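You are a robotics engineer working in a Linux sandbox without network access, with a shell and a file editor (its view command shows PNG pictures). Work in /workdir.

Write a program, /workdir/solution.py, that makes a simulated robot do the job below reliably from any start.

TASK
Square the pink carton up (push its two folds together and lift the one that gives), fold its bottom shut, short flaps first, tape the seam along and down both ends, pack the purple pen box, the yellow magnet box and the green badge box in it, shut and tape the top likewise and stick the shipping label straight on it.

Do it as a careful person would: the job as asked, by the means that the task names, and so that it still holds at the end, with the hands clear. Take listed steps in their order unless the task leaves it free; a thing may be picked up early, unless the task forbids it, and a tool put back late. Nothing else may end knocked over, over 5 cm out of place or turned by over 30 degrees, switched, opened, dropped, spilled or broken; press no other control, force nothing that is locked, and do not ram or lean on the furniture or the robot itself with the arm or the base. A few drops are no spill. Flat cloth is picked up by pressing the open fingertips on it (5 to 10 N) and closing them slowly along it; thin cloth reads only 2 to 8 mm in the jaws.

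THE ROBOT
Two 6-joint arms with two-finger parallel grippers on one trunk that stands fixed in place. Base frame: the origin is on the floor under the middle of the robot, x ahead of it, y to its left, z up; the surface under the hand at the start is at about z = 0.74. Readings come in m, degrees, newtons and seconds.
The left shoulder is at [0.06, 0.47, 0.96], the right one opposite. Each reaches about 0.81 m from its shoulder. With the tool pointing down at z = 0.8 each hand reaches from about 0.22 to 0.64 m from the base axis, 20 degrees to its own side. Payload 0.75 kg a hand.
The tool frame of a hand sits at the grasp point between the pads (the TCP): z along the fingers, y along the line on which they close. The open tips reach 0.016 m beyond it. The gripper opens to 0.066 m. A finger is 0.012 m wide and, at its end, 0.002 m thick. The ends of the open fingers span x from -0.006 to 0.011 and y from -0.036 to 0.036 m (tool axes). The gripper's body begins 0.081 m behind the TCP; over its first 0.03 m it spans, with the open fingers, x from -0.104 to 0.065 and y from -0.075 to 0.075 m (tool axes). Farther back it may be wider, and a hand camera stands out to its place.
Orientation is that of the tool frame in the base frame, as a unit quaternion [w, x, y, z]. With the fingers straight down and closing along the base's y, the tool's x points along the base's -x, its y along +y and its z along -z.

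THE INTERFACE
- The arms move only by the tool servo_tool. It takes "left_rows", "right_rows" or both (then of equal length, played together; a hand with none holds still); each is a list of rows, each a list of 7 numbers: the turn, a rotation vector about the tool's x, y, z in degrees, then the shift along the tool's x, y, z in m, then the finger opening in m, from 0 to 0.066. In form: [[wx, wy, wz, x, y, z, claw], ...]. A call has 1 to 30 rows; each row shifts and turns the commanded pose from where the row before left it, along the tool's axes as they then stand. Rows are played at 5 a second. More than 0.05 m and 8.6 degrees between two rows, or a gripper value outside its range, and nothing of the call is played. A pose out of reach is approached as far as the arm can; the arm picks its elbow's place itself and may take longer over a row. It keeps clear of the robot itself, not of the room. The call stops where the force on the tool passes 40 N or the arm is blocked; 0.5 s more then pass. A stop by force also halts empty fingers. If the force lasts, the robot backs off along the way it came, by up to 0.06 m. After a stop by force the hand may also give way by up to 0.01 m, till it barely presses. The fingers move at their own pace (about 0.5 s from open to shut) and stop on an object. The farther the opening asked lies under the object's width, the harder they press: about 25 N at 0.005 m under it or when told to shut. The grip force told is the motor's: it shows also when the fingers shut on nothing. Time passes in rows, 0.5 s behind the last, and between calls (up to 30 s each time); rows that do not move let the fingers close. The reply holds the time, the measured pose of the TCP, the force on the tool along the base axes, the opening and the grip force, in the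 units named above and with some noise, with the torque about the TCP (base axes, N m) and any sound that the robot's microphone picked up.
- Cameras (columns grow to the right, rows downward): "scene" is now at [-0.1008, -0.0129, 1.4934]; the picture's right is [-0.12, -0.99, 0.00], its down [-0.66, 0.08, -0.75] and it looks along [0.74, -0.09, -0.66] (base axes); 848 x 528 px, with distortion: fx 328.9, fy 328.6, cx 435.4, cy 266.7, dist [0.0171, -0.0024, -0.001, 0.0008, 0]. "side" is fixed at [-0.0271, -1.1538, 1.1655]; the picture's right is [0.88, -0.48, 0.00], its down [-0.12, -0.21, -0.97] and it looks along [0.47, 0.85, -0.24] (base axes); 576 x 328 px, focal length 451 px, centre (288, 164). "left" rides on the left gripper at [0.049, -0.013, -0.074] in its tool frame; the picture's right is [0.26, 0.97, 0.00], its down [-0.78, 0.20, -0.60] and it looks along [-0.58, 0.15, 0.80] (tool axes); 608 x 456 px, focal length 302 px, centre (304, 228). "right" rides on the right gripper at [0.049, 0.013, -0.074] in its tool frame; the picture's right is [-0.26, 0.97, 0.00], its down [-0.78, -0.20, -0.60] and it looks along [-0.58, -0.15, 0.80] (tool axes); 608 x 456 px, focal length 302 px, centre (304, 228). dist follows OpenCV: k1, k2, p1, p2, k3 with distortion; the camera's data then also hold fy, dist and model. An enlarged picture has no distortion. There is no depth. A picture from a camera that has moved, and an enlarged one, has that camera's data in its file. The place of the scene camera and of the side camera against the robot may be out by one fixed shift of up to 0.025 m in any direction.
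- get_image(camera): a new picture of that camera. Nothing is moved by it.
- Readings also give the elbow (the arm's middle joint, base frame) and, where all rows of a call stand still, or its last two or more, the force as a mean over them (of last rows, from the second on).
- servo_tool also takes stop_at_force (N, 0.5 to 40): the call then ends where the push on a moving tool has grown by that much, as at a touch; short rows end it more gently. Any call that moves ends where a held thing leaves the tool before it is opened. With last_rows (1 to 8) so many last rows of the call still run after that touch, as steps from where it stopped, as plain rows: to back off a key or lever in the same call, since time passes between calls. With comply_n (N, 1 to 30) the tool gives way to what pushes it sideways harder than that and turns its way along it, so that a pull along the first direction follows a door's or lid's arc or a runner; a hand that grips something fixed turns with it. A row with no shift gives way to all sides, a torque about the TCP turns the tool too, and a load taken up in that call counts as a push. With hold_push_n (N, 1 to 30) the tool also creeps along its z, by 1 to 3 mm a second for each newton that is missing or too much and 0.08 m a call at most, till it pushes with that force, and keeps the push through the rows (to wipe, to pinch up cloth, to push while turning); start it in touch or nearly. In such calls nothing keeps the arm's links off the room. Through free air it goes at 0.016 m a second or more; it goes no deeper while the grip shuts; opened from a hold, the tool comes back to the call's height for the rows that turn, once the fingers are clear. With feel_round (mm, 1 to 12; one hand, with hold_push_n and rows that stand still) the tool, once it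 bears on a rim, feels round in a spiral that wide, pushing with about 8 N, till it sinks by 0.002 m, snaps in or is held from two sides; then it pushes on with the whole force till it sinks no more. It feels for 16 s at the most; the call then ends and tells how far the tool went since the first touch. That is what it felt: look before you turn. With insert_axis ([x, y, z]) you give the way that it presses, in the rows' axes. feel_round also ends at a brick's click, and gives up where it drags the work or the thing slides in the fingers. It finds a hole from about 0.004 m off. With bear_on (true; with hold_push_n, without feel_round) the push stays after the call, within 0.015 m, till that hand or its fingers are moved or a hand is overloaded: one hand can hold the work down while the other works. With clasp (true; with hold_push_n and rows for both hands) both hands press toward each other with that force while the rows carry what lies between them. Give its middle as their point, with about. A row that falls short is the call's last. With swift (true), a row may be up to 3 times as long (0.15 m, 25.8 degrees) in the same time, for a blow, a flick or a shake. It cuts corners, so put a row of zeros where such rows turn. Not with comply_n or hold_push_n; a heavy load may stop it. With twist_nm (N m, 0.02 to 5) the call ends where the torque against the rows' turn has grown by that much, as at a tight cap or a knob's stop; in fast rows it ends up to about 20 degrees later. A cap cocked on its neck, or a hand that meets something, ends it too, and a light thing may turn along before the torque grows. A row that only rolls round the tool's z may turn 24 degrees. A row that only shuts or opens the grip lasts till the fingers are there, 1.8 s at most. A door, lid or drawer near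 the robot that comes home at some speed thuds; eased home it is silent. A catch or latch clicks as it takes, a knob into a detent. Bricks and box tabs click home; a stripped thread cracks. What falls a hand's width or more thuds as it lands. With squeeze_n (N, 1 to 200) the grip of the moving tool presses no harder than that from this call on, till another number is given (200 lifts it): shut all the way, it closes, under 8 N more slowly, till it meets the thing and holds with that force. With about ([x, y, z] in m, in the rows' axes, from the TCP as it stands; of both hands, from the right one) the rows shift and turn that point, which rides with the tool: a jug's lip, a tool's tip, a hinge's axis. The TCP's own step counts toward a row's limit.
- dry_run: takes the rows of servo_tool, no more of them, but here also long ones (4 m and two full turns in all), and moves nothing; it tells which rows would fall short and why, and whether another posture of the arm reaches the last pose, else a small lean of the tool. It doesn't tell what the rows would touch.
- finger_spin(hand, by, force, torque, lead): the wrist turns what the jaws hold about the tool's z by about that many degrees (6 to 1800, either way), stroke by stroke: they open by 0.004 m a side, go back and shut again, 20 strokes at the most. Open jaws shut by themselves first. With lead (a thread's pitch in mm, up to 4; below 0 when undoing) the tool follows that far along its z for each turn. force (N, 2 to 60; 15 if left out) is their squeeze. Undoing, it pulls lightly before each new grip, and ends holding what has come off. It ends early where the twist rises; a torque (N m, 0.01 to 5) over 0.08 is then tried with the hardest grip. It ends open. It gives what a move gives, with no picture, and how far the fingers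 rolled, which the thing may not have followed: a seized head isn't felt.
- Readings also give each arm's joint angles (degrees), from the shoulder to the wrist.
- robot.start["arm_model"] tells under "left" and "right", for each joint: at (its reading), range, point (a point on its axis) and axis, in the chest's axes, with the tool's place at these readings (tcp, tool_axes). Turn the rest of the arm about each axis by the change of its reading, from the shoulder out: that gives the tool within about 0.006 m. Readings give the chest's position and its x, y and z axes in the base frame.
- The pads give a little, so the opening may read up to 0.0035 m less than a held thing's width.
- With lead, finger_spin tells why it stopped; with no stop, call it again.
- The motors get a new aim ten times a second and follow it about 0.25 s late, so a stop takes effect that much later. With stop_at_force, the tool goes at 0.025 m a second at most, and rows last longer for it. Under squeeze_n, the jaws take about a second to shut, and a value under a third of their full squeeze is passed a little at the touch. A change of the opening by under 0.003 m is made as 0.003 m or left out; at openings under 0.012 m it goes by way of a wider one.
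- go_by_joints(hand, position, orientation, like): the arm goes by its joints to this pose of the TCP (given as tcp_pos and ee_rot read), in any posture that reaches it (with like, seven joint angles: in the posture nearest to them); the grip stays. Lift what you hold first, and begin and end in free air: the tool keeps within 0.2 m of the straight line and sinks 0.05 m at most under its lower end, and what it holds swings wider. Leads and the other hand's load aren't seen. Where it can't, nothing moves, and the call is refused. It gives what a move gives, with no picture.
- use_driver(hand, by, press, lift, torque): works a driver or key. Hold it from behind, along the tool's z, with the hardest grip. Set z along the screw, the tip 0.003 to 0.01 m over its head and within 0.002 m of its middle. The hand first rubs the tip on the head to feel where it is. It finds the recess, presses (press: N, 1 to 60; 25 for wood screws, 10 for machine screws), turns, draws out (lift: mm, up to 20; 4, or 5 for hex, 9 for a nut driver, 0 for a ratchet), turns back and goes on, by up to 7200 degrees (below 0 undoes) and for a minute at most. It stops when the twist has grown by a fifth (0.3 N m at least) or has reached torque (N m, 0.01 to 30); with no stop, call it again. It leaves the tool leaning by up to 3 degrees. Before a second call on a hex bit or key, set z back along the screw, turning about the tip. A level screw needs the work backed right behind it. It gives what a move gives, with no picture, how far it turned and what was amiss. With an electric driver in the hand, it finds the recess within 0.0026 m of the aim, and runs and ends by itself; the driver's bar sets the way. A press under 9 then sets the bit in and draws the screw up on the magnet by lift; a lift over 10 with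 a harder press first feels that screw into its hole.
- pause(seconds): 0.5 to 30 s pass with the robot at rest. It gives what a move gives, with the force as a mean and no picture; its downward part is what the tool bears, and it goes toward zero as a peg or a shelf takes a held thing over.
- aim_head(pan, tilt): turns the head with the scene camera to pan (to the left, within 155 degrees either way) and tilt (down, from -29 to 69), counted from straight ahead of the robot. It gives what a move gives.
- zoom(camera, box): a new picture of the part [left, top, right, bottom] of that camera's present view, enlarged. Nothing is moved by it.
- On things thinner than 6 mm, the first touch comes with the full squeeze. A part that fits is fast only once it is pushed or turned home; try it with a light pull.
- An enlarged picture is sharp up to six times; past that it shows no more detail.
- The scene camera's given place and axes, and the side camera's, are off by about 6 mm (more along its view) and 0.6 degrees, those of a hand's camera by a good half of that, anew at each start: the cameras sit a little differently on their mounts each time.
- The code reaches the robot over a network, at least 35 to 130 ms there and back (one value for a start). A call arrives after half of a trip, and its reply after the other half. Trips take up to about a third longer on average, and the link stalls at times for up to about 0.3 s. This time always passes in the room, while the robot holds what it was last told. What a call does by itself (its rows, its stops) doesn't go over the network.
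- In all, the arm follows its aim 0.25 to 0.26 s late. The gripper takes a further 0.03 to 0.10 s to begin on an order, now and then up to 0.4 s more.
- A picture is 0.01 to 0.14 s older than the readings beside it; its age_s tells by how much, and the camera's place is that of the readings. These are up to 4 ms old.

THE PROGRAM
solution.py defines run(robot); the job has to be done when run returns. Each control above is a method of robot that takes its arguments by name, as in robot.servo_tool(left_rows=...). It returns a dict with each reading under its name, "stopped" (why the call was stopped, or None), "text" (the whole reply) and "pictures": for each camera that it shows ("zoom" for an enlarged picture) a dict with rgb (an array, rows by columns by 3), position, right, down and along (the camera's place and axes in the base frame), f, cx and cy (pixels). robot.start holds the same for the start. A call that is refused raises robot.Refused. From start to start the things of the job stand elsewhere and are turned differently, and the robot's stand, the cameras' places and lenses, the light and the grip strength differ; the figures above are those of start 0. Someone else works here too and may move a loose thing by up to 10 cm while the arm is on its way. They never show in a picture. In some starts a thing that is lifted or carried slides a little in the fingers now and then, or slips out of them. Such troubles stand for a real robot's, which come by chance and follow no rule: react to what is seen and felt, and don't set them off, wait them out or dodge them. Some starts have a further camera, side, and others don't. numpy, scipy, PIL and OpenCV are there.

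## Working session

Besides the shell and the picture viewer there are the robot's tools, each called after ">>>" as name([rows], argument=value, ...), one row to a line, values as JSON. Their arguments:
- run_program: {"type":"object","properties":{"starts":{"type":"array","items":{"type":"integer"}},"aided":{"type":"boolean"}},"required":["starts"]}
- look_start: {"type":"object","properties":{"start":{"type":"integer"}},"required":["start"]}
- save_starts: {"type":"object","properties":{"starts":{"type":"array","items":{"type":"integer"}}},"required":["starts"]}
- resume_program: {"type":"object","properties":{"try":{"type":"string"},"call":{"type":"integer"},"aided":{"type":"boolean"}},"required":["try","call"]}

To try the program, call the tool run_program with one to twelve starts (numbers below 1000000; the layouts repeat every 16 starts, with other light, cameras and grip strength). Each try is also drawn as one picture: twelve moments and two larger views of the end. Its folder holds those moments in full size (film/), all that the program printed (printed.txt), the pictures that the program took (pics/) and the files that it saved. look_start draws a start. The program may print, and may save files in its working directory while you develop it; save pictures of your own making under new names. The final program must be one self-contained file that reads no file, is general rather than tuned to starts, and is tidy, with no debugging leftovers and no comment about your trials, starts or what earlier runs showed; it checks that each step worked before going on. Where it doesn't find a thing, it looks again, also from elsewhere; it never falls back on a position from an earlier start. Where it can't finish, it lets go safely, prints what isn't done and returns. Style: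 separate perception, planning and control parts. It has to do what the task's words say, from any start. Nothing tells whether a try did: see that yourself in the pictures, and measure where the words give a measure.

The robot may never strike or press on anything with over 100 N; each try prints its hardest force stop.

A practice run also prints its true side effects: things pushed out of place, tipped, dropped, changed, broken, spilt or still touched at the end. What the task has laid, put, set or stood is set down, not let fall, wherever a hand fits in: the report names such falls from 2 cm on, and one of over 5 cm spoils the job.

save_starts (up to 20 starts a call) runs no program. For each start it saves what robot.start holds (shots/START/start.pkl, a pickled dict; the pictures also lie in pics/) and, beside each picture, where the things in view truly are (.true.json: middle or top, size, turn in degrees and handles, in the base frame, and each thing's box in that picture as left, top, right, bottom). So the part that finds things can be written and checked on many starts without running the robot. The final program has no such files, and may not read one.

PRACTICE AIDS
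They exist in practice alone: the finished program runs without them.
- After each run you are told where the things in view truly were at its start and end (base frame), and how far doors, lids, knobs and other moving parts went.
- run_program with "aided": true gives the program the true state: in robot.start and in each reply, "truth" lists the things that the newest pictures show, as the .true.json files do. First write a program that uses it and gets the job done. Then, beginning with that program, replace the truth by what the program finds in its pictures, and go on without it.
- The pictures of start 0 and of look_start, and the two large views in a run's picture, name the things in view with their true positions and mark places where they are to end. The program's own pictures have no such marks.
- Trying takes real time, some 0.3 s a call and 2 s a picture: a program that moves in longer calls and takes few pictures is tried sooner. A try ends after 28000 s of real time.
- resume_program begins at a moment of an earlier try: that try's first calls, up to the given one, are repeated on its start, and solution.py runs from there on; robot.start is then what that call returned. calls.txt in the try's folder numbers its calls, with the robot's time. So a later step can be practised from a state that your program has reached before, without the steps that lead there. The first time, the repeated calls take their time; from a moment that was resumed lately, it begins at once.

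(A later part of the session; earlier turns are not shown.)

```bash
cd /workdir; cat dev/plan.py
```

```text
from core import *

# ------------------------------------------------------- the things' shapes

TABLE = 0.74
LENGTH, WIDTH, HEIGHT, FLAP, CARD = 0.24, 0.17, 0.101, 0.085, 0.004
SHORT_HINGE, LONG_HINGE = 0.0465, 0.0515     # from the carton's middle, along its tube
LID = LONG_HINGE + CARD / 2                  # the outside of the shut long flaps
ON_FLAPS, UPRIGHT = TABLE + FLAP + LONG_HINGE, TABLE + LID    # height of the carton's middle
ROLLER = 0.012
BOXES = {'purple': (0.165, 0.036, 0.03), 'yellow': (0.075, 0.05, 0.032), 'green': (0.055, 0.05, 0.036)}
LABEL, FEEDER = (0.114, 0.076), (0.118, 0.12, 0.075)


class Place(namedtuple('Place', 'middle yaw')):
    """An upright frame: u along the thing, a across it to the left."""

    @property
    def u(self):
        return along(self.yaw)

    @property
    def a(self):
        return along(self.yaw + 90)

    def at(self, u=0.0, a=0.0, z=0.0):
        return self.middle + self.u * u + self.a * a + Z * z

    def toward(self, other, t):
        return Place(self.middle + (other.middle - self.middle) * t, self.yaw + wrap(other.yaw - self.yaw) * t)


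# ---------------------------------------------------------------- planning

def tips(point, R, grip=None, push=(0, 0, 0)):
    """The way that puts the fingertips at point."""
    return Way(point - R @ Z * TIP, R, grip, np.array(push, float))


def follow(hand, q, ways):
    """The least room, in degrees, that the joints have along the ways when they begin at q."""
    room = joint_room(q)
    for a, b in zip(ways, ways[1:]):
        steps = 1 + int(max(np.linalg.norm(b.p - a.p) / 0.03, angle_between(a.R, b.R) / 10))
        for t in np.arange(1, steps + 1) / steps:
            after = inverse(hand, a.p + (b.p - a.p) * t, slerp(a.R, b.R, t), q)
            if after is None:
                return -90.0
            room, q = min(room, joint_room(after), 45 - np.abs(after - q).max(), abs(after[4]) - 4), after
    return room


def best_posture(hand, ways):
    """The joints to begin with that leave most room along the ways, and that room."""
    q = inverse(hand, ways[0].p, ways[0].R, np.array([0, 0, 90, 0, 60, 0]))
    if q is None:
        return None, -90.0
    postures = (q, np.r_[q[:3], wrap(q[3] + 180), -q[4], wrap(q[5] + 180)])
    return max(((q, follow(hand, q, ways)) for q in postures), key=lambda result: min(result[1], 15) + (result[0][4] > 0))


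def lifted(way, by):
    return Way(way.p + by, way.R, way.grip, np.zeros(3))


def flap_point(carton, inward, angle, radius, off=0.0):
    """A point off the outside of the upper flap that shuts toward inward, and the way to push it."""
    long = abs(inward @ carton.a) > 0.5
    hinge = carton.at(z=LONG_HINGE if long else SHORT_HINGE) - inward * ((WIDTH if long else LENGTH) + CARD) / 2
    normal = inward * cosd(angle) - Z * sind(angle)
    return hinge + (Z * cosd(angle) + inward * sind(angle)) * radius - normal * off, normal


def outline(place, size, step=0.01):
    """Points round a thing's footprint."""
    us, across = (np.linspace(-s / 2, s / 2, int(s / step) + 2) for s in size[:2])
    return np.array([place.at(u, a) for u in us for a in across if u in us[[0, -1]] or a in across[[0, -1]]])


def distance_to(points, place, size):
    """How far the nearest of the points lies from a thing's footprint."""
    local = np.abs((np.atleast_2d(points) - place.middle) @ np.array([place.u, place.a]).T) - np.array(size[:2]) / 2
    return np.linalg.norm(np.maximum(local, 0), axis=1).min()


def plan_box_grip(box, pitch, roll=0.0, above=0.0, grip=None):
    """The fingertips on both long sides of a box."""
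    return tips(box.at(z=above), rot(box.u, roll) @ leaning(box.u, pitch), grip)


def choose_box_grip(box, size, others, pitch):
    """The box's frame turned to suit the left hand, and the hand's pitch and roll: as near to upright as it reaches."""
    best = None
    for turn in range(0, 360, 90 if size[0] < OPEN - 0.01 else 180):
        place = Place(box.middle, wrap(box.yaw + turn))
        fingers = [place.at(u, a) for u in (-0.012, 0.012) for a in (-0.045, 0.045)]
        crowded = max(0, 0.015 - min(distance_to(fingers, *other) for other in others))
        for more in (0, 8, -8, 16, -16, 24, -24):
            for roll in (0, 5, -5, 10, -10):
                ways = [plan_box_grip(place, pitch + more, roll, above) for above in (0.07, 0)]
                cost = abs(more) + 3 * abs(roll) + abs(wrap(place.yaw + 30)) / 10 + 4000 * crowded + 15 * (turn % 180 > 0)
                if (best is None or cost < best[0]) and best_posture('left', ways)[1] > 8:
                    best = cost, place, pitch + more, roll
    if best is None:
        raise Trouble('a box is out of reach')
    return best[1:]


def plan_parking(box, size, others):
    """The nearest free place to the left of the work."""
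    places = [Place(np.array([x, y, box.middle[2]]), -15) for x in (0.38, 0.42, 0.46, 0.5) for y in np.arange(0.27, 0.43, 0.025)]

    def cost(place):
        room = min(distance_to(outline(place, size), *other) for other in others)
        return np.linalg.norm(place.middle - box.middle) + 20 * max(0, 0.045 - room) + 5 * max(0, 0.36 - place.at(-size[0] / 2)[0])
    return min(places, key=cost)


def plan_drag(flat, goal, hand):
    """A hand comes down on the flat carton, draws it to goal and rises again."""
    def ways(u, z, swing, lean):
        def on(place, above, push=(0, 0, 0)):
            return tips(place.at(u, 0, z + above), leaning(along(place.yaw + swing), lean), OPEN, push)
        pull = 3 * unit(goal.at(u) - flat.at(u)) - Z * 9
        return [on(flat, 0.09), on(flat, 0.015), on(flat, 0, -Z * 9), *(on(flat.toward(goal, t), 0, pull) for t in (0.1, 0.4, 0.7, 1)),
                on(goal, 0, -Z * 6), on(goal, 0.003), on(goal, 0.09)]
    if hand == 'right':
        return ways(0.2, 0.015, 90, 12)
    return max((ways(-0.075, 0.011, swing, lean) for swing, lean in ((25, 30), (45, 33), (60, 36), (60, 42))),
               key=lambda w: min(best_posture(hand, w)[1], 10))


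def plan_fold(flat, hand, point, lean, push=(0, 0, 0)):
    """Both fingers of a hand against a fold, with the edge of their flanks at point."""
    s = HANDS[hand]
    R = frame(s * flat.u * sind(lean) - Z * cosd(lean), x=-flat.u)
    p = point - R @ fold_contact(hand)
    lowest = min((p + R @ [x, 0, TIP])[2] for x in (-0.005, 0.01))
    return Way(p + Z * max(0, TABLE - lowest), R, OPEN, np.array(push, float))


def fold_contact(hand):
    """Where a fold meets the fingers' flanks, in the tool's axes."""
    return np.array([-0.005, 0, 0.013] if hand == 'left' else [0.011, 0, 0.008])


def plan_corner(flat, fold, angle, push):
    """The right hand's flanks over the corner that rises as the tube opens to angle from its left fold."""
    lean, up = np.interp(angle, (30, 75, 92), (4, -18, -38)), np.interp(angle, (30, 92), (0, 0.012))
    corner = fold + flat.u * (LENGTH + CARD) + (flat.u * cosd(angle) + Z * sind(angle)) * (WIDTH + CARD)
    way = plan_fold(flat, 'right', corner, lean, push)
    return way._replace(p=way.p - way.R @ [0.31 * up, 0, -up])


def plan_pinch(carton, hand, flare, lean, grip=None, out=0.0, force=0.0):
    """A hand round the edge of the long flap of its side, with the flap turned outward by flare."""
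    s = HANDS[hand]
    point, normal = flap_point(carton, -s * carton.a, -flare, FLAP - 0.024)
    R = rot(carton.u, -s * (3 + 0.45 * min(flare, 20))) @ leaning(carton.u, lean)
    return tips(point - carton.u * 0.07 + carton.a * s * out, R, grip, -normal * force)


def plan_carry(carton, goal, hand, flare, bend):
    """A hand's ways to pinch its flap, to draw the carton to goal, and to bend the flap outward and let go."""
    def stages(lean):
        take = plan_pinch(carton, hand, flare, lean)
        draw = [lifted(plan_pinch(carton.toward(goal, t), hand, flare, lean), Z * 0.004) for t in np.linspace(0, 1, 5)]
        bent = [plan_pinch(goal, hand, angle, lean, 0.03, 0.013, angle / 14) for angle in (25, 50) if bend]
        free = plan_pinch(goal, hand, 22 if bend else flare, lean, 0.05)
        return ([lifted(take, Z * 0.05)._replace(grip=OPEN), take], draw + [plan_pinch(goal, hand, flare, lean)],
                bent, [free, lifted(free, Z * 0.05)])
    return max(map(stages, (30, 34, 38, 42) if hand == 'left' else (-5, -15)), key=lambda s: best_posture(hand, sum(s, []))[1])


def plan_short_flap(carton, hand, last):
    """From outside the short flap at the hand's end to well past shut, with the fingers' ends square to it at first."""
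    inward, ways = HANDS[hand] * carton.u, []
    for angle, radius, lean, swing, off, force in (
            (0, 0.066, 74, 0, 0.035, 0), (3, 0.066, 74, 0, 0.004, 1), (30, 0.064, 62, 0, 0.004, 3), (55, 0.058, 46, 0, 0.004, 4),
            (90, 0.05, 28, -10, 0.005, 4), (120, 0.047, 14, -20, 0.008, 4), (last, 0.047, 5, -20, 0.011, 4)):
        point, normal = flap_point(carton, inward, angle, radius, off)
        ways.append(tips(point, leaning(rot(Z, swing) @ inward, lean), 0.025, normal * force))
    return ways


def plan_long_flap(carton, hand, stances):
    inward, ways = -HANDS[hand] * carton.a, []
    for angle, radius, lean, off, force in stances:
        point, normal = flap_point(carton, inward, angle, radius, off)
        swing = np.interp(angle, (30, 90), (4, 14)) if hand == 'left' else 0
        ways.append(tips(point - carton.u * (0.005 if hand == 'left' else 0.02), leaning(rot(Z, swing) @ inward, lean), 0.04, normal * force))
    return ways


def plan_hold(carton, stances):
    """The left hand's fingertips over the carton's top, leaning in from its near end or, swung round, from its side."""
    return [tips(carton.at(u, a, LID + z), leaning(along(carton.yaw - swing), lean), grip, -Z * force)
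            for u, a, z, swing, lean, grip, force in stances]


def plan_wedge(carton):
    """The fingers' flanks lie over the near short flap's hinge, which keeps that flap down and the carton in place."""
    above, near, down = plan_hold(carton, [(-0.1, 0.028, z, 8, 58, 0.014, 0) for z in (0.1, 0.03)] + [(-0.093, 0.028, -0.002, 8, 58, 0.014, 0)])
    return [above, near] + [down._replace(push=-Z * 9 - carton.u * 1.5 - carton.a * brace) for brace in (0, 1, 1.5, 1, 0)]


def plan_back_stop(carton):
    """Close to the left long flap's hinge the left hand takes up the push on the right one."""
    return plan_long_flap(carton, 'left', [(-26, 0.1, 70, 0.03, 0), (-20, 0.03, 70, 0.025, 0)] + [
        (0, 0.028, 70, 0.006, force) for force in (0.5, 2.5, 3.9, 2.6, 0.5)])


def plan_first_flap(carton):
    return plan_long_flap(carton, 'right', [(-26, 0.1, 70, 0.02, 0), (-26, 0.066, 70, 0.03, 0), (-22, 0.066, 70, 0.02, 0), (0, 0.066, 70, 0.005, 2.5),
                                            (30, 0.064, 60, 0.005, 4.5), (55, 0.06, 45, 0.004, 4.5), (90, 0.058, 29, 0.003, 13)])


def plan_climb(carton):
    """From the wedge over the left long flap."""
    return plan_hold(carton, [(-0.105, 0.03, 0.04, 8, 52, 0.014, 0), (-0.11, 0.06, 0.115, 35, 34, 0.04, 0), (-0.03, 0.15, 0.115, 75, 55, 0.04, 0)])


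def plan_second_flap(carton):
    return plan_long_flap(carton, 'left', [(-24, 0.07, 70, 0.025, 0), (0, 0.069, 70, 0.006, 1.5), (30, 0.067, 63, 0.005, 4),
                                           (55, 0.063, 57, 0.005, 4.5), (90, 0.058, 52, 0.004, 7)])


def plan_straddle(carton):
    """The left hand presses both long flaps down, a finger on each side of the seam."""
    return plan_long_flap(carton, 'left', [(60, 0.06, 55, 0.012, 0)]) + plan_hold(carton, [
        (-0.04, 0.06, 0.075, 60, 46, OPEN, 0), (-0.06, 0.035, 0.08, 35, 34, OPEN, 0), (-0.075, 0.01, 0.075, 10, 46, OPEN, 0),
        (-0.075, 0.006, 0.035, 10, 48, OPEN, 1), (-0.075, 0, 0.004, 10, 48, OPEN, 11)])


def plan_side_hold(carton):
    """The left hand keeps the carton in place, beside the tape's track."""
    return plan_hold(carton, [(-0.075, 0, 0.025, 10, 48, 0.02, 0), (-0.06, 0.066, 0.03, 35, 36, 0.012, 0),
                              (-0.01, 0.066, 0.025, 62, 48, 0.012, 0), (-0.01, 0.066, 0.003, 62, 48, 0.012, 13)])


def plan_clasp(middle, axis, half, turn, hand, tilt, force=0.0):
    """A hand on the wall that lies half from the middle along axis, rolled about the axis by turn."""
    inward = HANDS[hand] * axis
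    R = rot(np.cross(Z, inward), tilt) @ rot(axis, turn) @ leaning(inward, 90)
    return tips(middle - inward * half, R, 0.05, inward * force)


def plan_stand_up(tube, goal, hand):
    """Clasp the lying tube by its ends, and stand it on its top flaps."""
    half, middle, high = LENGTH / 2 + CARD, tube.at(z=0.008), Place(np.array([goal.middle[0] - 0.01, -0.1, 0.95]), -88)
    return [plan_clasp(*step[:4], hand, *step[4:]) for step in (
        (middle + Z * 0.13, tube.u, half + 0.05, 0, 15), (middle, tube.u, half + 0.025, 0, 15), (middle, tube.u, half, 0, 15, 5),
        (middle + Z * 0.04, tube.u, half, 0, 10, 5), (high.middle, high.u, half, 0, 0, 5), (high.middle, high.u, half, -90, 0, 5),
        (goal.at(z=0.02), goal.u, half, -90, 0, 5), (goal.middle, goal.u, half, -90, 0, 5),
        (goal.middle, goal.u, half + 0.035, -90, 0), (goal.at(z=0.16), goal.u, half + 0.06, -90, 20))]


def plan_turn_over(carton, goal, hand):
    """Clasp the carton by its long walls, and turn it onto its bottom."""
    half, first, last = WIDTH / 2 + CARD, carton.at(z=-0.012), goal.at(z=0.012)
    high, turn = carton.toward(goal, 0.5), 180 if hand == 'left' else 155
    high = Place(np.r_[high.middle[:2], 0.96], high.yaw)
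    return [plan_clasp(*step[:4], hand, *step[4:]) for step in (
        (first + Z * 0.12, -carton.a, half + 0.06, turn, 15), (first, -carton.a, half + 0.025, turn, 10),
        (first, -carton.a, half, turn, 10, 6), (first + Z * 0.04, -carton.a, half, turn, 5, 6),
        *((high.middle, -high.a, half, turn - done, 0, 6) for done in (0, 60, 120, 180)),
        (last + Z * 0.025, -goal.a, half, turn - 180, 17, 6), (last, -goal.a, half, turn - 180, 20, 6),
        (last, -goal.a, half + 0.03, turn - 180, 20), (last + Z * 0.15, -goal.a, half + 0.07, turn - 180, 25))]


PACKING = {'purple': (-0.033, -0.04, 5, -22), 'yellow': (-0.056, 0.032, -7, 17), 'green': (0.018, 0.032, 12, 17)}


def plan_packing(carton, name, above, force=0.0):
    """The left hand with a box over its place in the carton, leaning so as to clear the flaps."""
    u, a, pitch, roll = PACKING[name]
    _, width, height = BOXES[name]
    rest = 2 * CARD - LID + (height * cosd(roll) + width * abs(sind(roll))) / 2
    u, pitch = np.interp(above, (0.02, 0.07), (u, u / 3)), np.interp(above, (0.02, 0.11), (pitch, max(pitch, 3)))
    roll = np.interp(above, (0.11, 0.21), (roll, min(roll, -8)))
    return plan_box_grip(Place(carton.at(u, a, rest), carton.yaw), pitch, roll, above)._replace(push=-Z * force)


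GUN_GRIP, GUN_MASS, GUN_WEIGHT = np.array([-0.2, 0.033, -0.004]), np.array([-0.12, 0.045, 0]), 4.5
GUN_FLEX = 8.5    # degrees by which the handle yields in the fingers, per N m
GRIP_AXES = frame([cosd(92), 0, -sind(92)], x=X)
Hold = namedtuple('Hold', 'roller axes')
Hold.__doc__ = """The gun's roller and its axes (x from the handle to the roller, y toward the blade) in the tool's axes."""


def plan_gun_lift(gun):
    """From above the lying gun to its handle, and on till it stands upright on its roller."""
    lying = rot(Z, gun.yaw)
    grip = Way(gun.middle + lying @ GUN_GRIP, lying @ rot(X, 8) @ GRIP_AXES, 0.05, np.zeros(3))
    end, raised = -Z * 0.026, []
    for roll, pitch, yaw, up in ((18, 10, -10, 0), (40, 16, -25, 0), (70, 24, -40, 0.001), (88, 30, -48, 0.003), (90, 35, -52, 0.07)):
        R = rot(Z, yaw) @ lying @ rot(Y, pitch) @ rot(X, roll)
        raised.append(Way(gun.middle + end + Z * (up + ROLLER * sind(roll)) + R @ (GUN_GRIP - end), R @ GRIP_AXES, SHUT, np.zeros(3)))
    return [lifted(grip, Z * 0.12), lifted(grip, Z * 0.035), grip], raised


def gun_flex(axes, push):
    """The turn of the gun in the fingers, in its own axes, under its weight and a push of its roller."""
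    torque = np.cross(GUN_MASS - GUN_GRIP, axes.T @ -Z * GUN_WEIGHT) + np.cross(-GUN_GRIP, axes.T @ -np.asarray(push, float))
    return rot(Z, GUN_FLEX * torque[2])


def gun_axes(travel, tilt):
    """The gun upright, its handle leaning by tilt toward the way of travel."""
    return frame(np.cross(Z, travel), x=-Z * cosd(tilt) - travel * sind(tilt))


def gun_way(hold, roller, travel, tilt, push=(0, 0, 0)):
    """The way that puts the gun's roller at a point."""
    axes = gun_axes(travel, tilt)
    R = axes @ gun_flex(axes, push).T @ hold.axes.T
    return Way(roller + axes @ GUN_GRIP - R @ (hold.roller + hold.axes @ GUN_GRIP), R, SHUT, np.array(push, float))


def gun_hold(p, R, roller, axes):
    """The hold on a gun that is seen at roller with axes, hanging free from a tool at p, R."""
    unloaded = axes @ gun_flex(axes, (0, 0, 0)).T
    return Hold(R.T @ (roller + (axes - unloaded) @ GUN_GRIP - p), R.T @ unloaded)


def held_gun(hold, p, R, push=(0, 0, 0)):
    """The roller and the axes of the gun in a tool at p, R."""
    unloaded = R @ hold.axes
    axes = unloaded @ gun_flex(unloaded, push)
    return p + R @ hold.roller + (unloaded - axes) @ GUN_GRIP, axes


def plan_tape(carton, hold, u, z, tilt, along_push=0.0, down=0.0, a=0.0):
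    return gun_way(hold, carton.at(u, a, LID + z), -carton.u, tilt, carton.u * along_push - Z * down)


def plan_label_grip(label, u, z, tilt, grip=None):
    """The left hand's fingertips above and under a label, u from its near end."""
    return tips(label.at(u - LABEL[0] / 2, 0, z), frame(label.u * cosd(tilt) - Z * sind(tilt), x=-label.a), grip)


def label_spot(carton):
    return Place(carton.at(0, -0.039, LID), carton.yaw)


def plan_laying(carton):
    """The drooping label's free end touches down first; then the hand sinks, lets go and draws back."""
    return [plan_label_grip(label_spot(carton), *stance) for stance in (
        (0.03, 0.15, 18), (0.03, 0.08, 18), (0.03, 0.056, 18), (0.02, 0.035, 22), (0.015, 0.012, 28),
        (0.015, 0.016, 28, 0.016), (-0.03, 0.025, 28), (-0.05, 0.12, 35))]


def plan_smoothing(label, u, above, force=0.0):
    return tips(label.at(u, 0, above), leaning(label.u, -15), 0.045, -Z * force)
```

```bash
cd /workdir; cat dev/job.py
```

```text
from plan import *

# ----------------------------------------------------------------- the job

HOME = {hand: Way(np.array([0.33, 0.47 * s, 1.09]), leaning(X, 12), OPEN, np.zeros(3)) for hand, s in HANDS.items()}


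def require(condition, trouble):
    if not condition:
        raise Trouble(trouble)


def part(plans, first, last=None):
    return {hand: ways[first:last] for hand, ways in plans.items()}


class Job:
    def __init__(self, arms, eyes):
        self.arms, self.eyes = arms, eyes

    # ---- moves that every step uses

    def enter(self, **ways):
        """Bring hands through free air to the first of their ways, in the posture that suits them all."""
        for hand, w in ways.items():
            posture, room = best_posture(hand, w)
            print('   room', hand, round(room))
            require(posture is not None, f'the {hand} arm does not reach its work')
            require(self.arms.jump(hand, w[0].p, w[0].R, posture), f'the {hand} arm was stopped on its way')
        self.arms.move(**{hand: w[0] for hand, w in ways.items()})
        self.arms.settle(*ways)

    def home(self, *hands):
        for hand in hands:
            arm = self.arms[hand]
            arm.contact, arm.load = Z * TIP, []
            self.arms.jump(hand, HOME[hand].p, HOME[hand].R, [0, 0, 90, 0, 70, 0])

    def bear(self, *hands, rounds=3, most=0.012):
        """Shift the hands' ways along their push to where they meet the work, so that the push is as planned."""
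        before = self.arms[hands[0]].way.p
        for _ in range(rounds):
            arms = [self.arms[hand] for hand in hands]
            past = np.mean([(arm.tip - arm.way.p - arm.way.R @ arm.contact) @ unit(arm.way.push) for arm in arms])
            print('   bear', hands, round(past * 1000))
            if abs(past) < 0.002:
                break
            step = np.clip(past, -most, most)
            self.arms.move(**{arm.hand: Way(arm.way.p + unit(arm.way.push) * step) for arm in arms}, speed=0.05)
        return self.arms[hands[0]].way.p - before

    def ease(self, *hands):
        return self.arms.move(**{hand: Way(push=np.zeros(3)) for hand in hands})

    # ---- the steps

    def survey(self):
        self.home(*HANDS)
        self.eyes.calibrate()
        self.front = max(0.40, self.eyes.table_edge() + 0.095)
        self.boxes = {name: self.eyes.box(name) for name in BOXES}
        self.label = self.eyes.label()
        self.gun = self.eyes.gun()

    def obstacles(self, but):
        feeder = Place(self.label.at(0.012), self.label.yaw), (0.145, 0.12)
        return [(box, BOXES[name]) for name, box in self.boxes.items() if name != but] + [feeder]

    def pick(self, name, pitch, then=()):
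        """Take a box in the left hand; gives the box's frame, and the pitch and roll of the hand on it."""
        for attempt in range(5):
            box, lean, roll = choose_box_grip(self.boxes[name], BOXES[name], self.obstacles(name), pitch)
            self.enter(left=[plan_box_grip(box, lean, roll, above, OPEN) for above in (0.09, 0, 0.09)] + list(then))
            seen = self.boxes[name] = self.eyes.box_under_hand(name, box)
            if np.linalg.norm(seen.middle - box.middle) > 0.025 or abs(wrap(seen.yaw - box.yaw, 90)) > 12:
                continue
            box = Place(seen.middle, box.yaw + wrap(seen.yaw - box.yaw, 90))
            self.arms.move(left=plan_box_grip(box, lean, roll, 0.045))
            self.arms.settle('left')
            if self.arms.move(left=plan_box_grip(box, lean, roll, -0.002), speed=0.07):
                self.arms.fingers('left', SHUT, 12)
                print('   gap', self.arms['left'].gap)
                if self.arms['left'].gap > BOXES[name][1] - 0.008:
                    return box, lean, roll
            self.arms.fingers('left', OPEN)
            self.arms.shift('left', Z * 0.09)
        raise Trouble(f'the {name} box could not be picked up')

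    def clear_table(self):
        for name in sorted(BOXES, key=lambda name: -self.boxes[name].middle[1]):
            if outline(self.boxes[name], BOXES[name])[:, 1].min() > 0.21:
                continue
            box, lean, roll = self.pick(name, 0)
            spot = plan_parking(box, BOXES[name], self.obstacles(name))
            self.arms.move(left=[plan_box_grip(box, lean, roll, 0.055), plan_box_grip(spot, lean, roll, 0.055),
                                 plan_box_grip(spot, lean, roll, 0.012)], turn=60)
            self.arms.move(left=plan_box_grip(spot, lean, roll, -0.003), speed=0.04)
            self.arms.fingers('left', OPEN)
            self.arms.shift('left', Z * 0.09)
            self.boxes[name] = spot
        self.home('left')

    def place_flat(self):
        goal = Place(np.array([self.front, -0.11, TABLE]), -90)
        for attempt in range(4):
            self.flat = flat = self.eyes.flat_carton()
            print('   flat', flat)
            if np.linalg.norm(flat.middle - goal.middle) < 0.018 and abs(flat.yaw - goal.yaw) < 5:
                return
            plans = {hand: plan_drag(flat, goal, hand) for hand in HANDS}
            self.enter(**plans)
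            self.arms.move(**part(plans, 1, 3))
            self.arms.move(**part(plans, 3, -2), speed=0.06, turn=15)
            self.arms.move(**part(plans, -2))
            self.home(*HANDS)
        raise Trouble('the flat carton could not be drawn into place')

    def square(self):
        arms, flat = self.arms, self.flat
        u, span = flat.u, LENGTH + WIDTH + CARD
        for hand in HANDS:
            arms[hand].contact = fold_contact(hand)
        fold = flat.at(-LENGTH / 2 - CARD / 2, 0, 0.004)
        far = fold + u * span + Z * 0.005
        self.enter(left=[plan_fold(flat, 'left', fold - u * 0.02 + Z * z, lean) for z, lean in ((0.09, 20), (0, 10), (0, 47))],
                   right=[plan_fold(flat, 'right', far + u * 0.02 + Z * z, 10) for z in (0.09, 0)])
        arms.move(left=plan_fold(flat, 'left', fold - u * 0.018 + Z * 0.015, 10), right=plan_fold(flat, 'right', far + u * 0.018 + Z * 0.015, 10))
        arms.settle(*HANDS)
        arms.move(left=plan_fold(flat, 'left', fold - u * 0.018, 10, -Z * 2), right=plan_fold(flat, 'right', far + u * 0.018, 10, -Z * 1), speed=0.05)
        arms.move(left=plan_fold(flat, 'left', fold, 10, u * 6 - Z * 1.5), right=plan_fold(flat, 'right', far, 10, -u * 6), speed=0.04)
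        self.see(('touch',))

        def press(tilt, force, more):
            way = u * cosd(tilt) + Z * sind(tilt)
            arms.move(left=plan_fold(flat, 'left', fold, 23.6 + tilt + more, way * force - Z * 1.5),
                      right=plan_fold(flat, 'right', fold + rot(flat.a, -tilt) @ (far - fold), 17.4 - tilt + more, -way * force),
                      speed=0.06, turn=15)
            self.see(('press', tilt, force, more))
            return np.linalg.norm(arms['right'].tip - arms['left'].tip)

        shut = press(10, 6, -12)
        sweeps = [(force, more * sign) for force, sign in ((9, 1), (10.5, -1), (12, 1)) for more in (-9, -6, -3, 0, 3, 6, 9)]
        require(any(press(12, force, more) < shut - 0.011 for force, more in sweeps), 'the carton does not open')

        for angle in (45, 60, 75, 92):
            share = min(1, (angle - 25) / 55)
            moved = fold + u * 0.06 * share
            arms.move(left=plan_fold(flat, 'left', moved, 38 + 9 * share, u * 5 - Z * 1.5),
                      right=plan_corner(flat, moved, angle, -u * 3 - Z * angle / 30), speed=0.08, rest=0)
        self.moved = moved + u * ((arms['left'].tip - moved) @ u)

    def overbend(self):
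        arms, flat, moved, u = self.arms, self.flat, self.moved, self.flat.u
        arms.move(right=plan_corner(flat, moved, 94, -u * 2 - Z * 7), speed=0.06)
        arms.show('92'); self.eyes.peek('92')
        left = arms['left'].way
        arms.move(left=[lifted(left, -u * 0.04), lifted(left, -u * 0.12 + Z * 0.2)])
        arms.move(right=plan_corner(flat, moved, 106, -u * 1 - Z * 9), speed=0.05)
        arms.show('106', ['right']); self.eyes.peek('106')
        arms.move(right=[plan_corner(flat, moved + u * 0.01, angle, -Z * 8) for angle in (120, 130, 138)], speed=0.06)
        arms.show('over', ['right'])
        self.eyes.peek('over')
        arms.call('pause', seconds=4)
        arms.move(right=[lifted(plan_corner(flat, moved, angle, 0), (u + Z) * off)
                         for angle, off in ((130, 0.01), (115, 0.02), (100, 0.03), (85, 0.05))], speed=0.1)
        self.home(*HANDS)
        self.eyes.peek('free')

    def clasp_and_turn(self, plan, start, goal):
        arms, plans = self.arms, {hand: plan(start, goal, hand) for hand in HANDS}
        self.enter(**plans)
        arms.move(**part(plans, 1, 2))
        arms.settle(*HANDS)
        arms.move(**part(plans, 2, 3), speed=0.04)
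        self.bear(*HANDS)
        arms.show('clasp'); self.eyes.peek('clasp')
        arms.move(**part(plans, 3, -3), speed=0.08, turn=30)
        arms.show('low'); self.eyes.peek('low')
        arms.move(**part(plans, -3, -2), speed=0.03)
        arms.show('down'); self.eyes.peek('down')
        arms.move(**part(plans, -2), speed=0.1)
        self.home(*HANDS)
        self.carton = goal

    def stand_up(self):
        tube = self.eyes.lying_tube()
        require(tube.middle[2] > 0.815, 'the tube is not square')
        self.clasp_and_turn(plan_stand_up, tube, Place(np.array([self.front + 0.01, -0.07, ON_FLAPS]), -72))

    def turn_over(self):
        carton = self.eyes.open_carton(self.carton)[0]
        self.clasp_and_turn(plan_turn_over, carton, Place(np.array([self.front - 0.015, 0, UPRIGHT]), -20))

    def spread_flaps(self):
        self.carry(Place(self.carton.middle + Y * 0.015, self.carton.yaw), True)

    def pack(self):
        arms = self.arms
        for name in BOXES:
            self.carton = carton = self.eyes.open_carton(self.carton)[0]
            self.boxes[name] = self.eyes.box(name)
            box, lean, roll = self.pick(name, PACKING[name][2], [plan_packing(carton, name, above) for above in (0.21, 0.11, 0)])
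            arms.move(left=[plan_box_grip(box, lean, roll, 0.21), plan_packing(carton, name, 0.21), plan_packing(carton, name, 0.11)], turn=50)
            arms.settle('left')
            arms.show('over', ['left']); self.eyes.peek('over', carton.middle, 0.2); self.eyes.keep('in_' + name, arms.image('left'))
            arms.move(left=[plan_packing(carton, name, *step) for step in ((0.07,), (0.02,), (-0.002, 1.5))], speed=0.06)
            arms.show('in', ['left']); self.eyes.peek('in', carton.middle, 0.2); print(self.eyes.box(name))
            arms.fingers('left', min(OPEN, BOXES[name][1] + 0.012))
            arms.move(left=[plan_packing(carton, name, above) for above in (0.02, 0.07, 0.11, 0.21)], speed=0.1)
            self.home('left')
            print(self.eyes.box(name)); del self.boxes[name]

    def carry(self, goal, bend):
        """Pinch both long flaps, draw the carton to goal and, if asked, bend the flaps outward."""
        arms = self.arms
        carton, flaps = self.eyes.open_carton(self.carton)
        plans = {hand: plan_carry(carton, goal, hand, float(np.clip(-flaps[hand], -10, 35)), bend) for hand in HANDS}
        take, draw, bent, leave = ({hand: plans[hand][k] for hand in HANDS} for k in range(4))
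        self.enter(**{hand: sum(plans[hand], []) for hand in HANDS})
        arms.move(**take, speed=0.08)
        arms.move(**{hand: Way(grip=SHUT) for hand in HANDS}, rest=5, options={'squeeze_n': 12})
        arms.show('pinch')
        arms.move(**draw, speed=0.08, turn=25)
        arms.move(**{hand: Way(grip=0.03) for hand in HANDS}, options={'squeeze_n': 200})
        if bend:
            arms.move(**bent, speed=0.06, rest=8)
        arms.move(**leave, speed=0.08)
        self.home(*HANDS)
        self.carton = goal

    def to_side(self):
        self.carry(Place(np.array([self.front + 0.01, -0.055, self.carton.middle[2]]), -72), self.carton.middle[2] > UPRIGHT)

    def to_work(self):
        self.carry(Place(np.array([self.front, -0.105, self.carton.middle[2]]), -23), False)

    def shut_short(self):
        arms, near = self.arms, 148 if self.carton.middle[2] > UPRIGHT else 138
        self.carton = carton = self.eyes.open_carton(self.carton)[0]
        ways = {'left': plan_short_flap(carton, 'left', near), 'right': plan_short_flap(carton, 'right', 148)}
        self.enter(**{hand: [lifted(w[0], Z * 0.04)] + w for hand, w in ways.items()})
        arms.move(**ways, speed=0.06, turn=30)
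        arms.show('short'); self.eyes.peek('short')
        arms.call('pause', seconds=25)
        arms.move(**{hand: [lifted(w[5], Z * 0.005), lifted(w[4], Z * 0.02), lifted(w[4], Z * 0.11)] for hand, w in ways.items()}, speed=0.08)
        self.home(*HANDS)

    def shut_long(self):
        arms = self.arms
        self.carton = carton = self.eyes.open_carton(self.carton)[0]
        packed = carton.middle[2] < ON_FLAPS
        plans = {'left': plan_wedge(carton) if packed else plan_back_stop(carton), 'right': plan_first_flap(carton)}
        climb = plan_climb(carton) if packed else []
        self.enter(right=plans['right'], left=plans['left'] + climb + plan_second_flap(carton) + plan_straddle(carton))
        arms.move(**part(plans, 1, 3), speed=0.06)
        arms.show('wedge', ['left']); self.eyes.peek('wedge')
        arms.move(**part(plans, 3), speed=0.06)
        arms.show('first')
        self.carton = carton = self.eyes.open_carton(self.carton)[0]
        held = arms['right'].way
        arms.move(left=plan_climb(carton) if packed else plans['left'][1])
        arms.move(left=plan_second_flap(carton), right=[held._replace(push=held.push + carton.a * brace) for brace in (0, 1.5, 3.5, 2, 0)], speed=0.05)
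        arms.show('long')
        arms.call('pause', seconds=5)
        self.carton = carton = self.eyes.open_carton(self.carton)[0]
        straddle = plan_straddle(carton)
        arms.move(left=straddle[:-2], speed=0.1)
        arms.settle('left')
        arms.move(left=straddle[-2:], speed=0.05)
        arms.move(right=[lifted(held, Z * 0.01), lifted(held, Z * 0.1 - carton.a * 0.06)])
        self.home('right')
        arms.show('straddle', ['left']); self.eyes.peek('straddle')

    def take_gun(self):
        arms, right = self.arms, self.arms['right']
        self.gun = self.eyes.gun()
        down, up = plan_gun_lift(self.gun)
        arms.jump('right', down[0].p, down[0].R, [-11, 10, 105, -170, -60, -10])
        arms.move(right=down[:2])
        arms.settle('right')
        arms.move(right=down[2], speed=0.05)
        arms.fingers('right', SHUT)
        arms.show('grip', ['right'])
        self.hold = Hold(GRIP_AXES.T @ -GUN_GRIP, GRIP_AXES.T)
        arms.move(right=up[:-1], speed=0.1, turn=25, rest=0)
        right.contact, right.load = self.hold.roller, [(self.hold.roller + self.hold.axes @ GUN_MASS, -Z * GUN_WEIGHT)]
        arms.move(right=[up[-1], plan_tape(self.carton, self.hold, 0.19, 0.02, 0, a=-0.12), plan_tape(self.carton, self.hold, 0.17, 0.03, -15)])
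        arms.settle('right')
        self.sight_gun()

    def sight_gun(self):
        right = self.arms['right']
        before = self.hold
        self.hold = gun_hold(right.p, right.R, *self.eyes.held_gun(*held_gun(self.hold, right.p, right.R)))
        right.contact = self.hold.roller
        print('   hold', np.round((self.hold.roller - before.roller) * 1000), np.round(rotvec(self.hold.axes @ before.axes.T), 1))

    def roll(self, *stances, **how):
        """Take the gun through stances along its track; gives what was heard."""
        self.arms.sounds = ''
        ways = [plan_tape(self.track, self.hold, *stance) for stance in stances]
        require(self.arms.move(right=ways, **{'speed': 0.035, **how}), 'the tape gun was stopped')
        self.see(str(stances[-1]))
        return self.arms.sounds

    def see(self, tag):
        pass

    def follow_surface(self):
        self.track = Place(self.track.middle + self.bear('right'), self.track.yaw)

    def press_on(self, stance, where):
        """Bring the track nearer to the work till the tape is heard to take."""
        for _ in range(6):
            if 'rip' in self.roll(stance, rest=2):
                return
            self.track = Place(self.track.middle + unit(self.arms['right'].way.push) * 0.005, self.track.yaw)
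        raise Trouble(f'the tape does not take on {where}')

    def tape_far_end(self):
        self.track = self.carton
        for attempt in range(4):
            self.roll((0.162, -0.045, -15), speed=0.06)
            self.arms.settle('right')
            if 'rip' in self.roll((0.136, -0.047, -15, -3.3), (0.136, -0.045, -15, -3.5), (0.136, -0.02, -14, -3.7, -1.5), speed=0.03):
                break
            self.roll((0.162, -0.02, -15))
            self.track = Place(self.track.at(-0.008), self.track.yaw)
        else:
            raise Trouble('the tape does not take on the far end')
        self.roll((0.136, 0.008, -10, -3, -1.5), (0.132, 0.032, -5, -1.5, -1), (0.108, 0.03, 5, -1), (0.097, 0.014, 12, -1, 1),
                  (0.097, 0.012, 15, -0.5, 6), speed=0.03)
        self.follow_surface()
        self.roll((0.04, 0.012, 25, 0, 6))

    def tape_top(self):
        arms = self.arms
        beside = plan_side_hold(self.carton)
        arms.move(left=beside[:-1], speed=0.12)
        arms.move(left=beside[-1], speed=0.05)
        for u, tilt in ((-0.03, 38), (-0.09, 54)):
            self.follow_surface()
            self.roll((u, 0.012, tilt, 0, 6))
        self.follow_surface()

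    def tape_near_end(self):
        arms, right = self.arms, self.arms['right']
        for u in np.arange(-0.11, -0.2, -0.012).round(3).tolist():
            self.roll((u, 0.012, 55, 0, 6))
            if right.tip[2] < (right.way.p + right.way.R @ right.contact)[2] - 0.006:
                break
        else:
            raise Trouble('the roller does not find the near edge')
        self.track = Place(self.track.at(u - 0.009 + 0.136), self.track.yaw)
        self.roll((-0.137, -0.032, 56))
        arms.move(left=Way(push=arms['left'].way.push - self.carton.u * 2.5))
        self.press_on((-0.136, -0.032, 56, 3, 1), 'the near end')
        heard = self.roll((-0.136, -0.061, 58, 4.2, 1.5), speed=0.03)
        for tilt in (48, 43, 38, 33, 28):
            if 'snap' not in heard:
                heard = self.roll((-0.136, -0.059, tilt, 3), turn=12)
        self.roll((-0.155, -0.052, 42), (-0.18, -0.02, 42), (-0.18, 0.05, 35), speed=0.08)
        arms.move(left=[Way(push=np.zeros(3)), lifted(arms['left'].way, Z * 0.1 + self.carton.a * 0.05)])
        self.home('left')

    def return_gun(self):
        arms, right = self.arms, self.arms['right']
        down, up = plan_gun_lift(self.gun)
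        over = plan_tape(self.carton, self.hold, -0.05, 0.06, 25)
        arms.move(right=[over._replace(R=rot(self.carton.u, 16) @ over.R), plan_tape(self.carton, self.hold, 0.14, 0.05, 20, a=-0.13), up[-1]])
        arms.move(right=up[-2], speed=0.05)
        right.contact, right.load = Z * TIP, []
        arms.move(right=up[-3::-1] + [down[2]._replace(grip=SHUT, push=-Z * 2)], speed=0.1, turn=25)
        arms.show('laid', ['right'])
        arms.fingers('right', 0.05)
        arms.move(right=down[1::-1], speed=0.1)
        self.home('right')

    def take_label(self):
        arms = self.arms
        self.carton = self.eyes.open_carton(self.carton)[0]
        self.label = label = self.eyes.label()
        take = [plan_label_grip(label, u, z, 18, 0.03) for u, z in ((-0.04, 0.08), (-0.03, 0), (0.012, 0))]
        peel = [plan_label_grip(label, u, z, 18) for u, z in ((0.012, 0.03), (0, 0.08), (-0.06, 0.14))]
        self.enter(left=take + peel + plan_laying(self.carton))
        arms.move(left=take[1])
        arms.settle('left')
        self.eyes.keep('label', arms.image('left'))
        arms.move(left=take[2], speed=0.04)
        arms.fingers('left', SHUT)
        arms.show('pinch', ['left'])
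        arms.move(left=peel, speed=0.05)

    def stick_label(self):
        arms, lay, spot = self.arms, plan_laying(self.carton), label_spot(self.carton)

        def press(*us):
            for u in us:
                arms.move(right=[plan_smoothing(spot, u, *step) for step in ((0.018,), (0, 6), (0, 6))], speed=0.06)
                if u != 0:
                    arms.move(right=plan_smoothing(spot, u, 0.018), rest=0)

        arms.move(left=lay[:2])
        arms.settle('left')
        self.eyes.peek('label', spot.middle, 0.15)
        arms.move(left=lay[2:5], speed=0.03)
        self.enter(right=[plan_smoothing(spot, 0.04, 0.08), plan_smoothing(spot, -0.04, 0)])
        press(0.04, 0)
        arms.move(left=lay[5], rest=3)
        arms.move(left=lay[6], speed=0.04)
        arms.move(left=lay[7])
        self.home('left')
        arms.move(right=plan_smoothing(spot, 0, 0.018), rest=0)
        press(-0.04)
        arms.move(right=plan_smoothing(spot, -0.04, 0.1))
        self.home('right')
        self.eyes.peek('end', self.carton.middle, 0.16)
```

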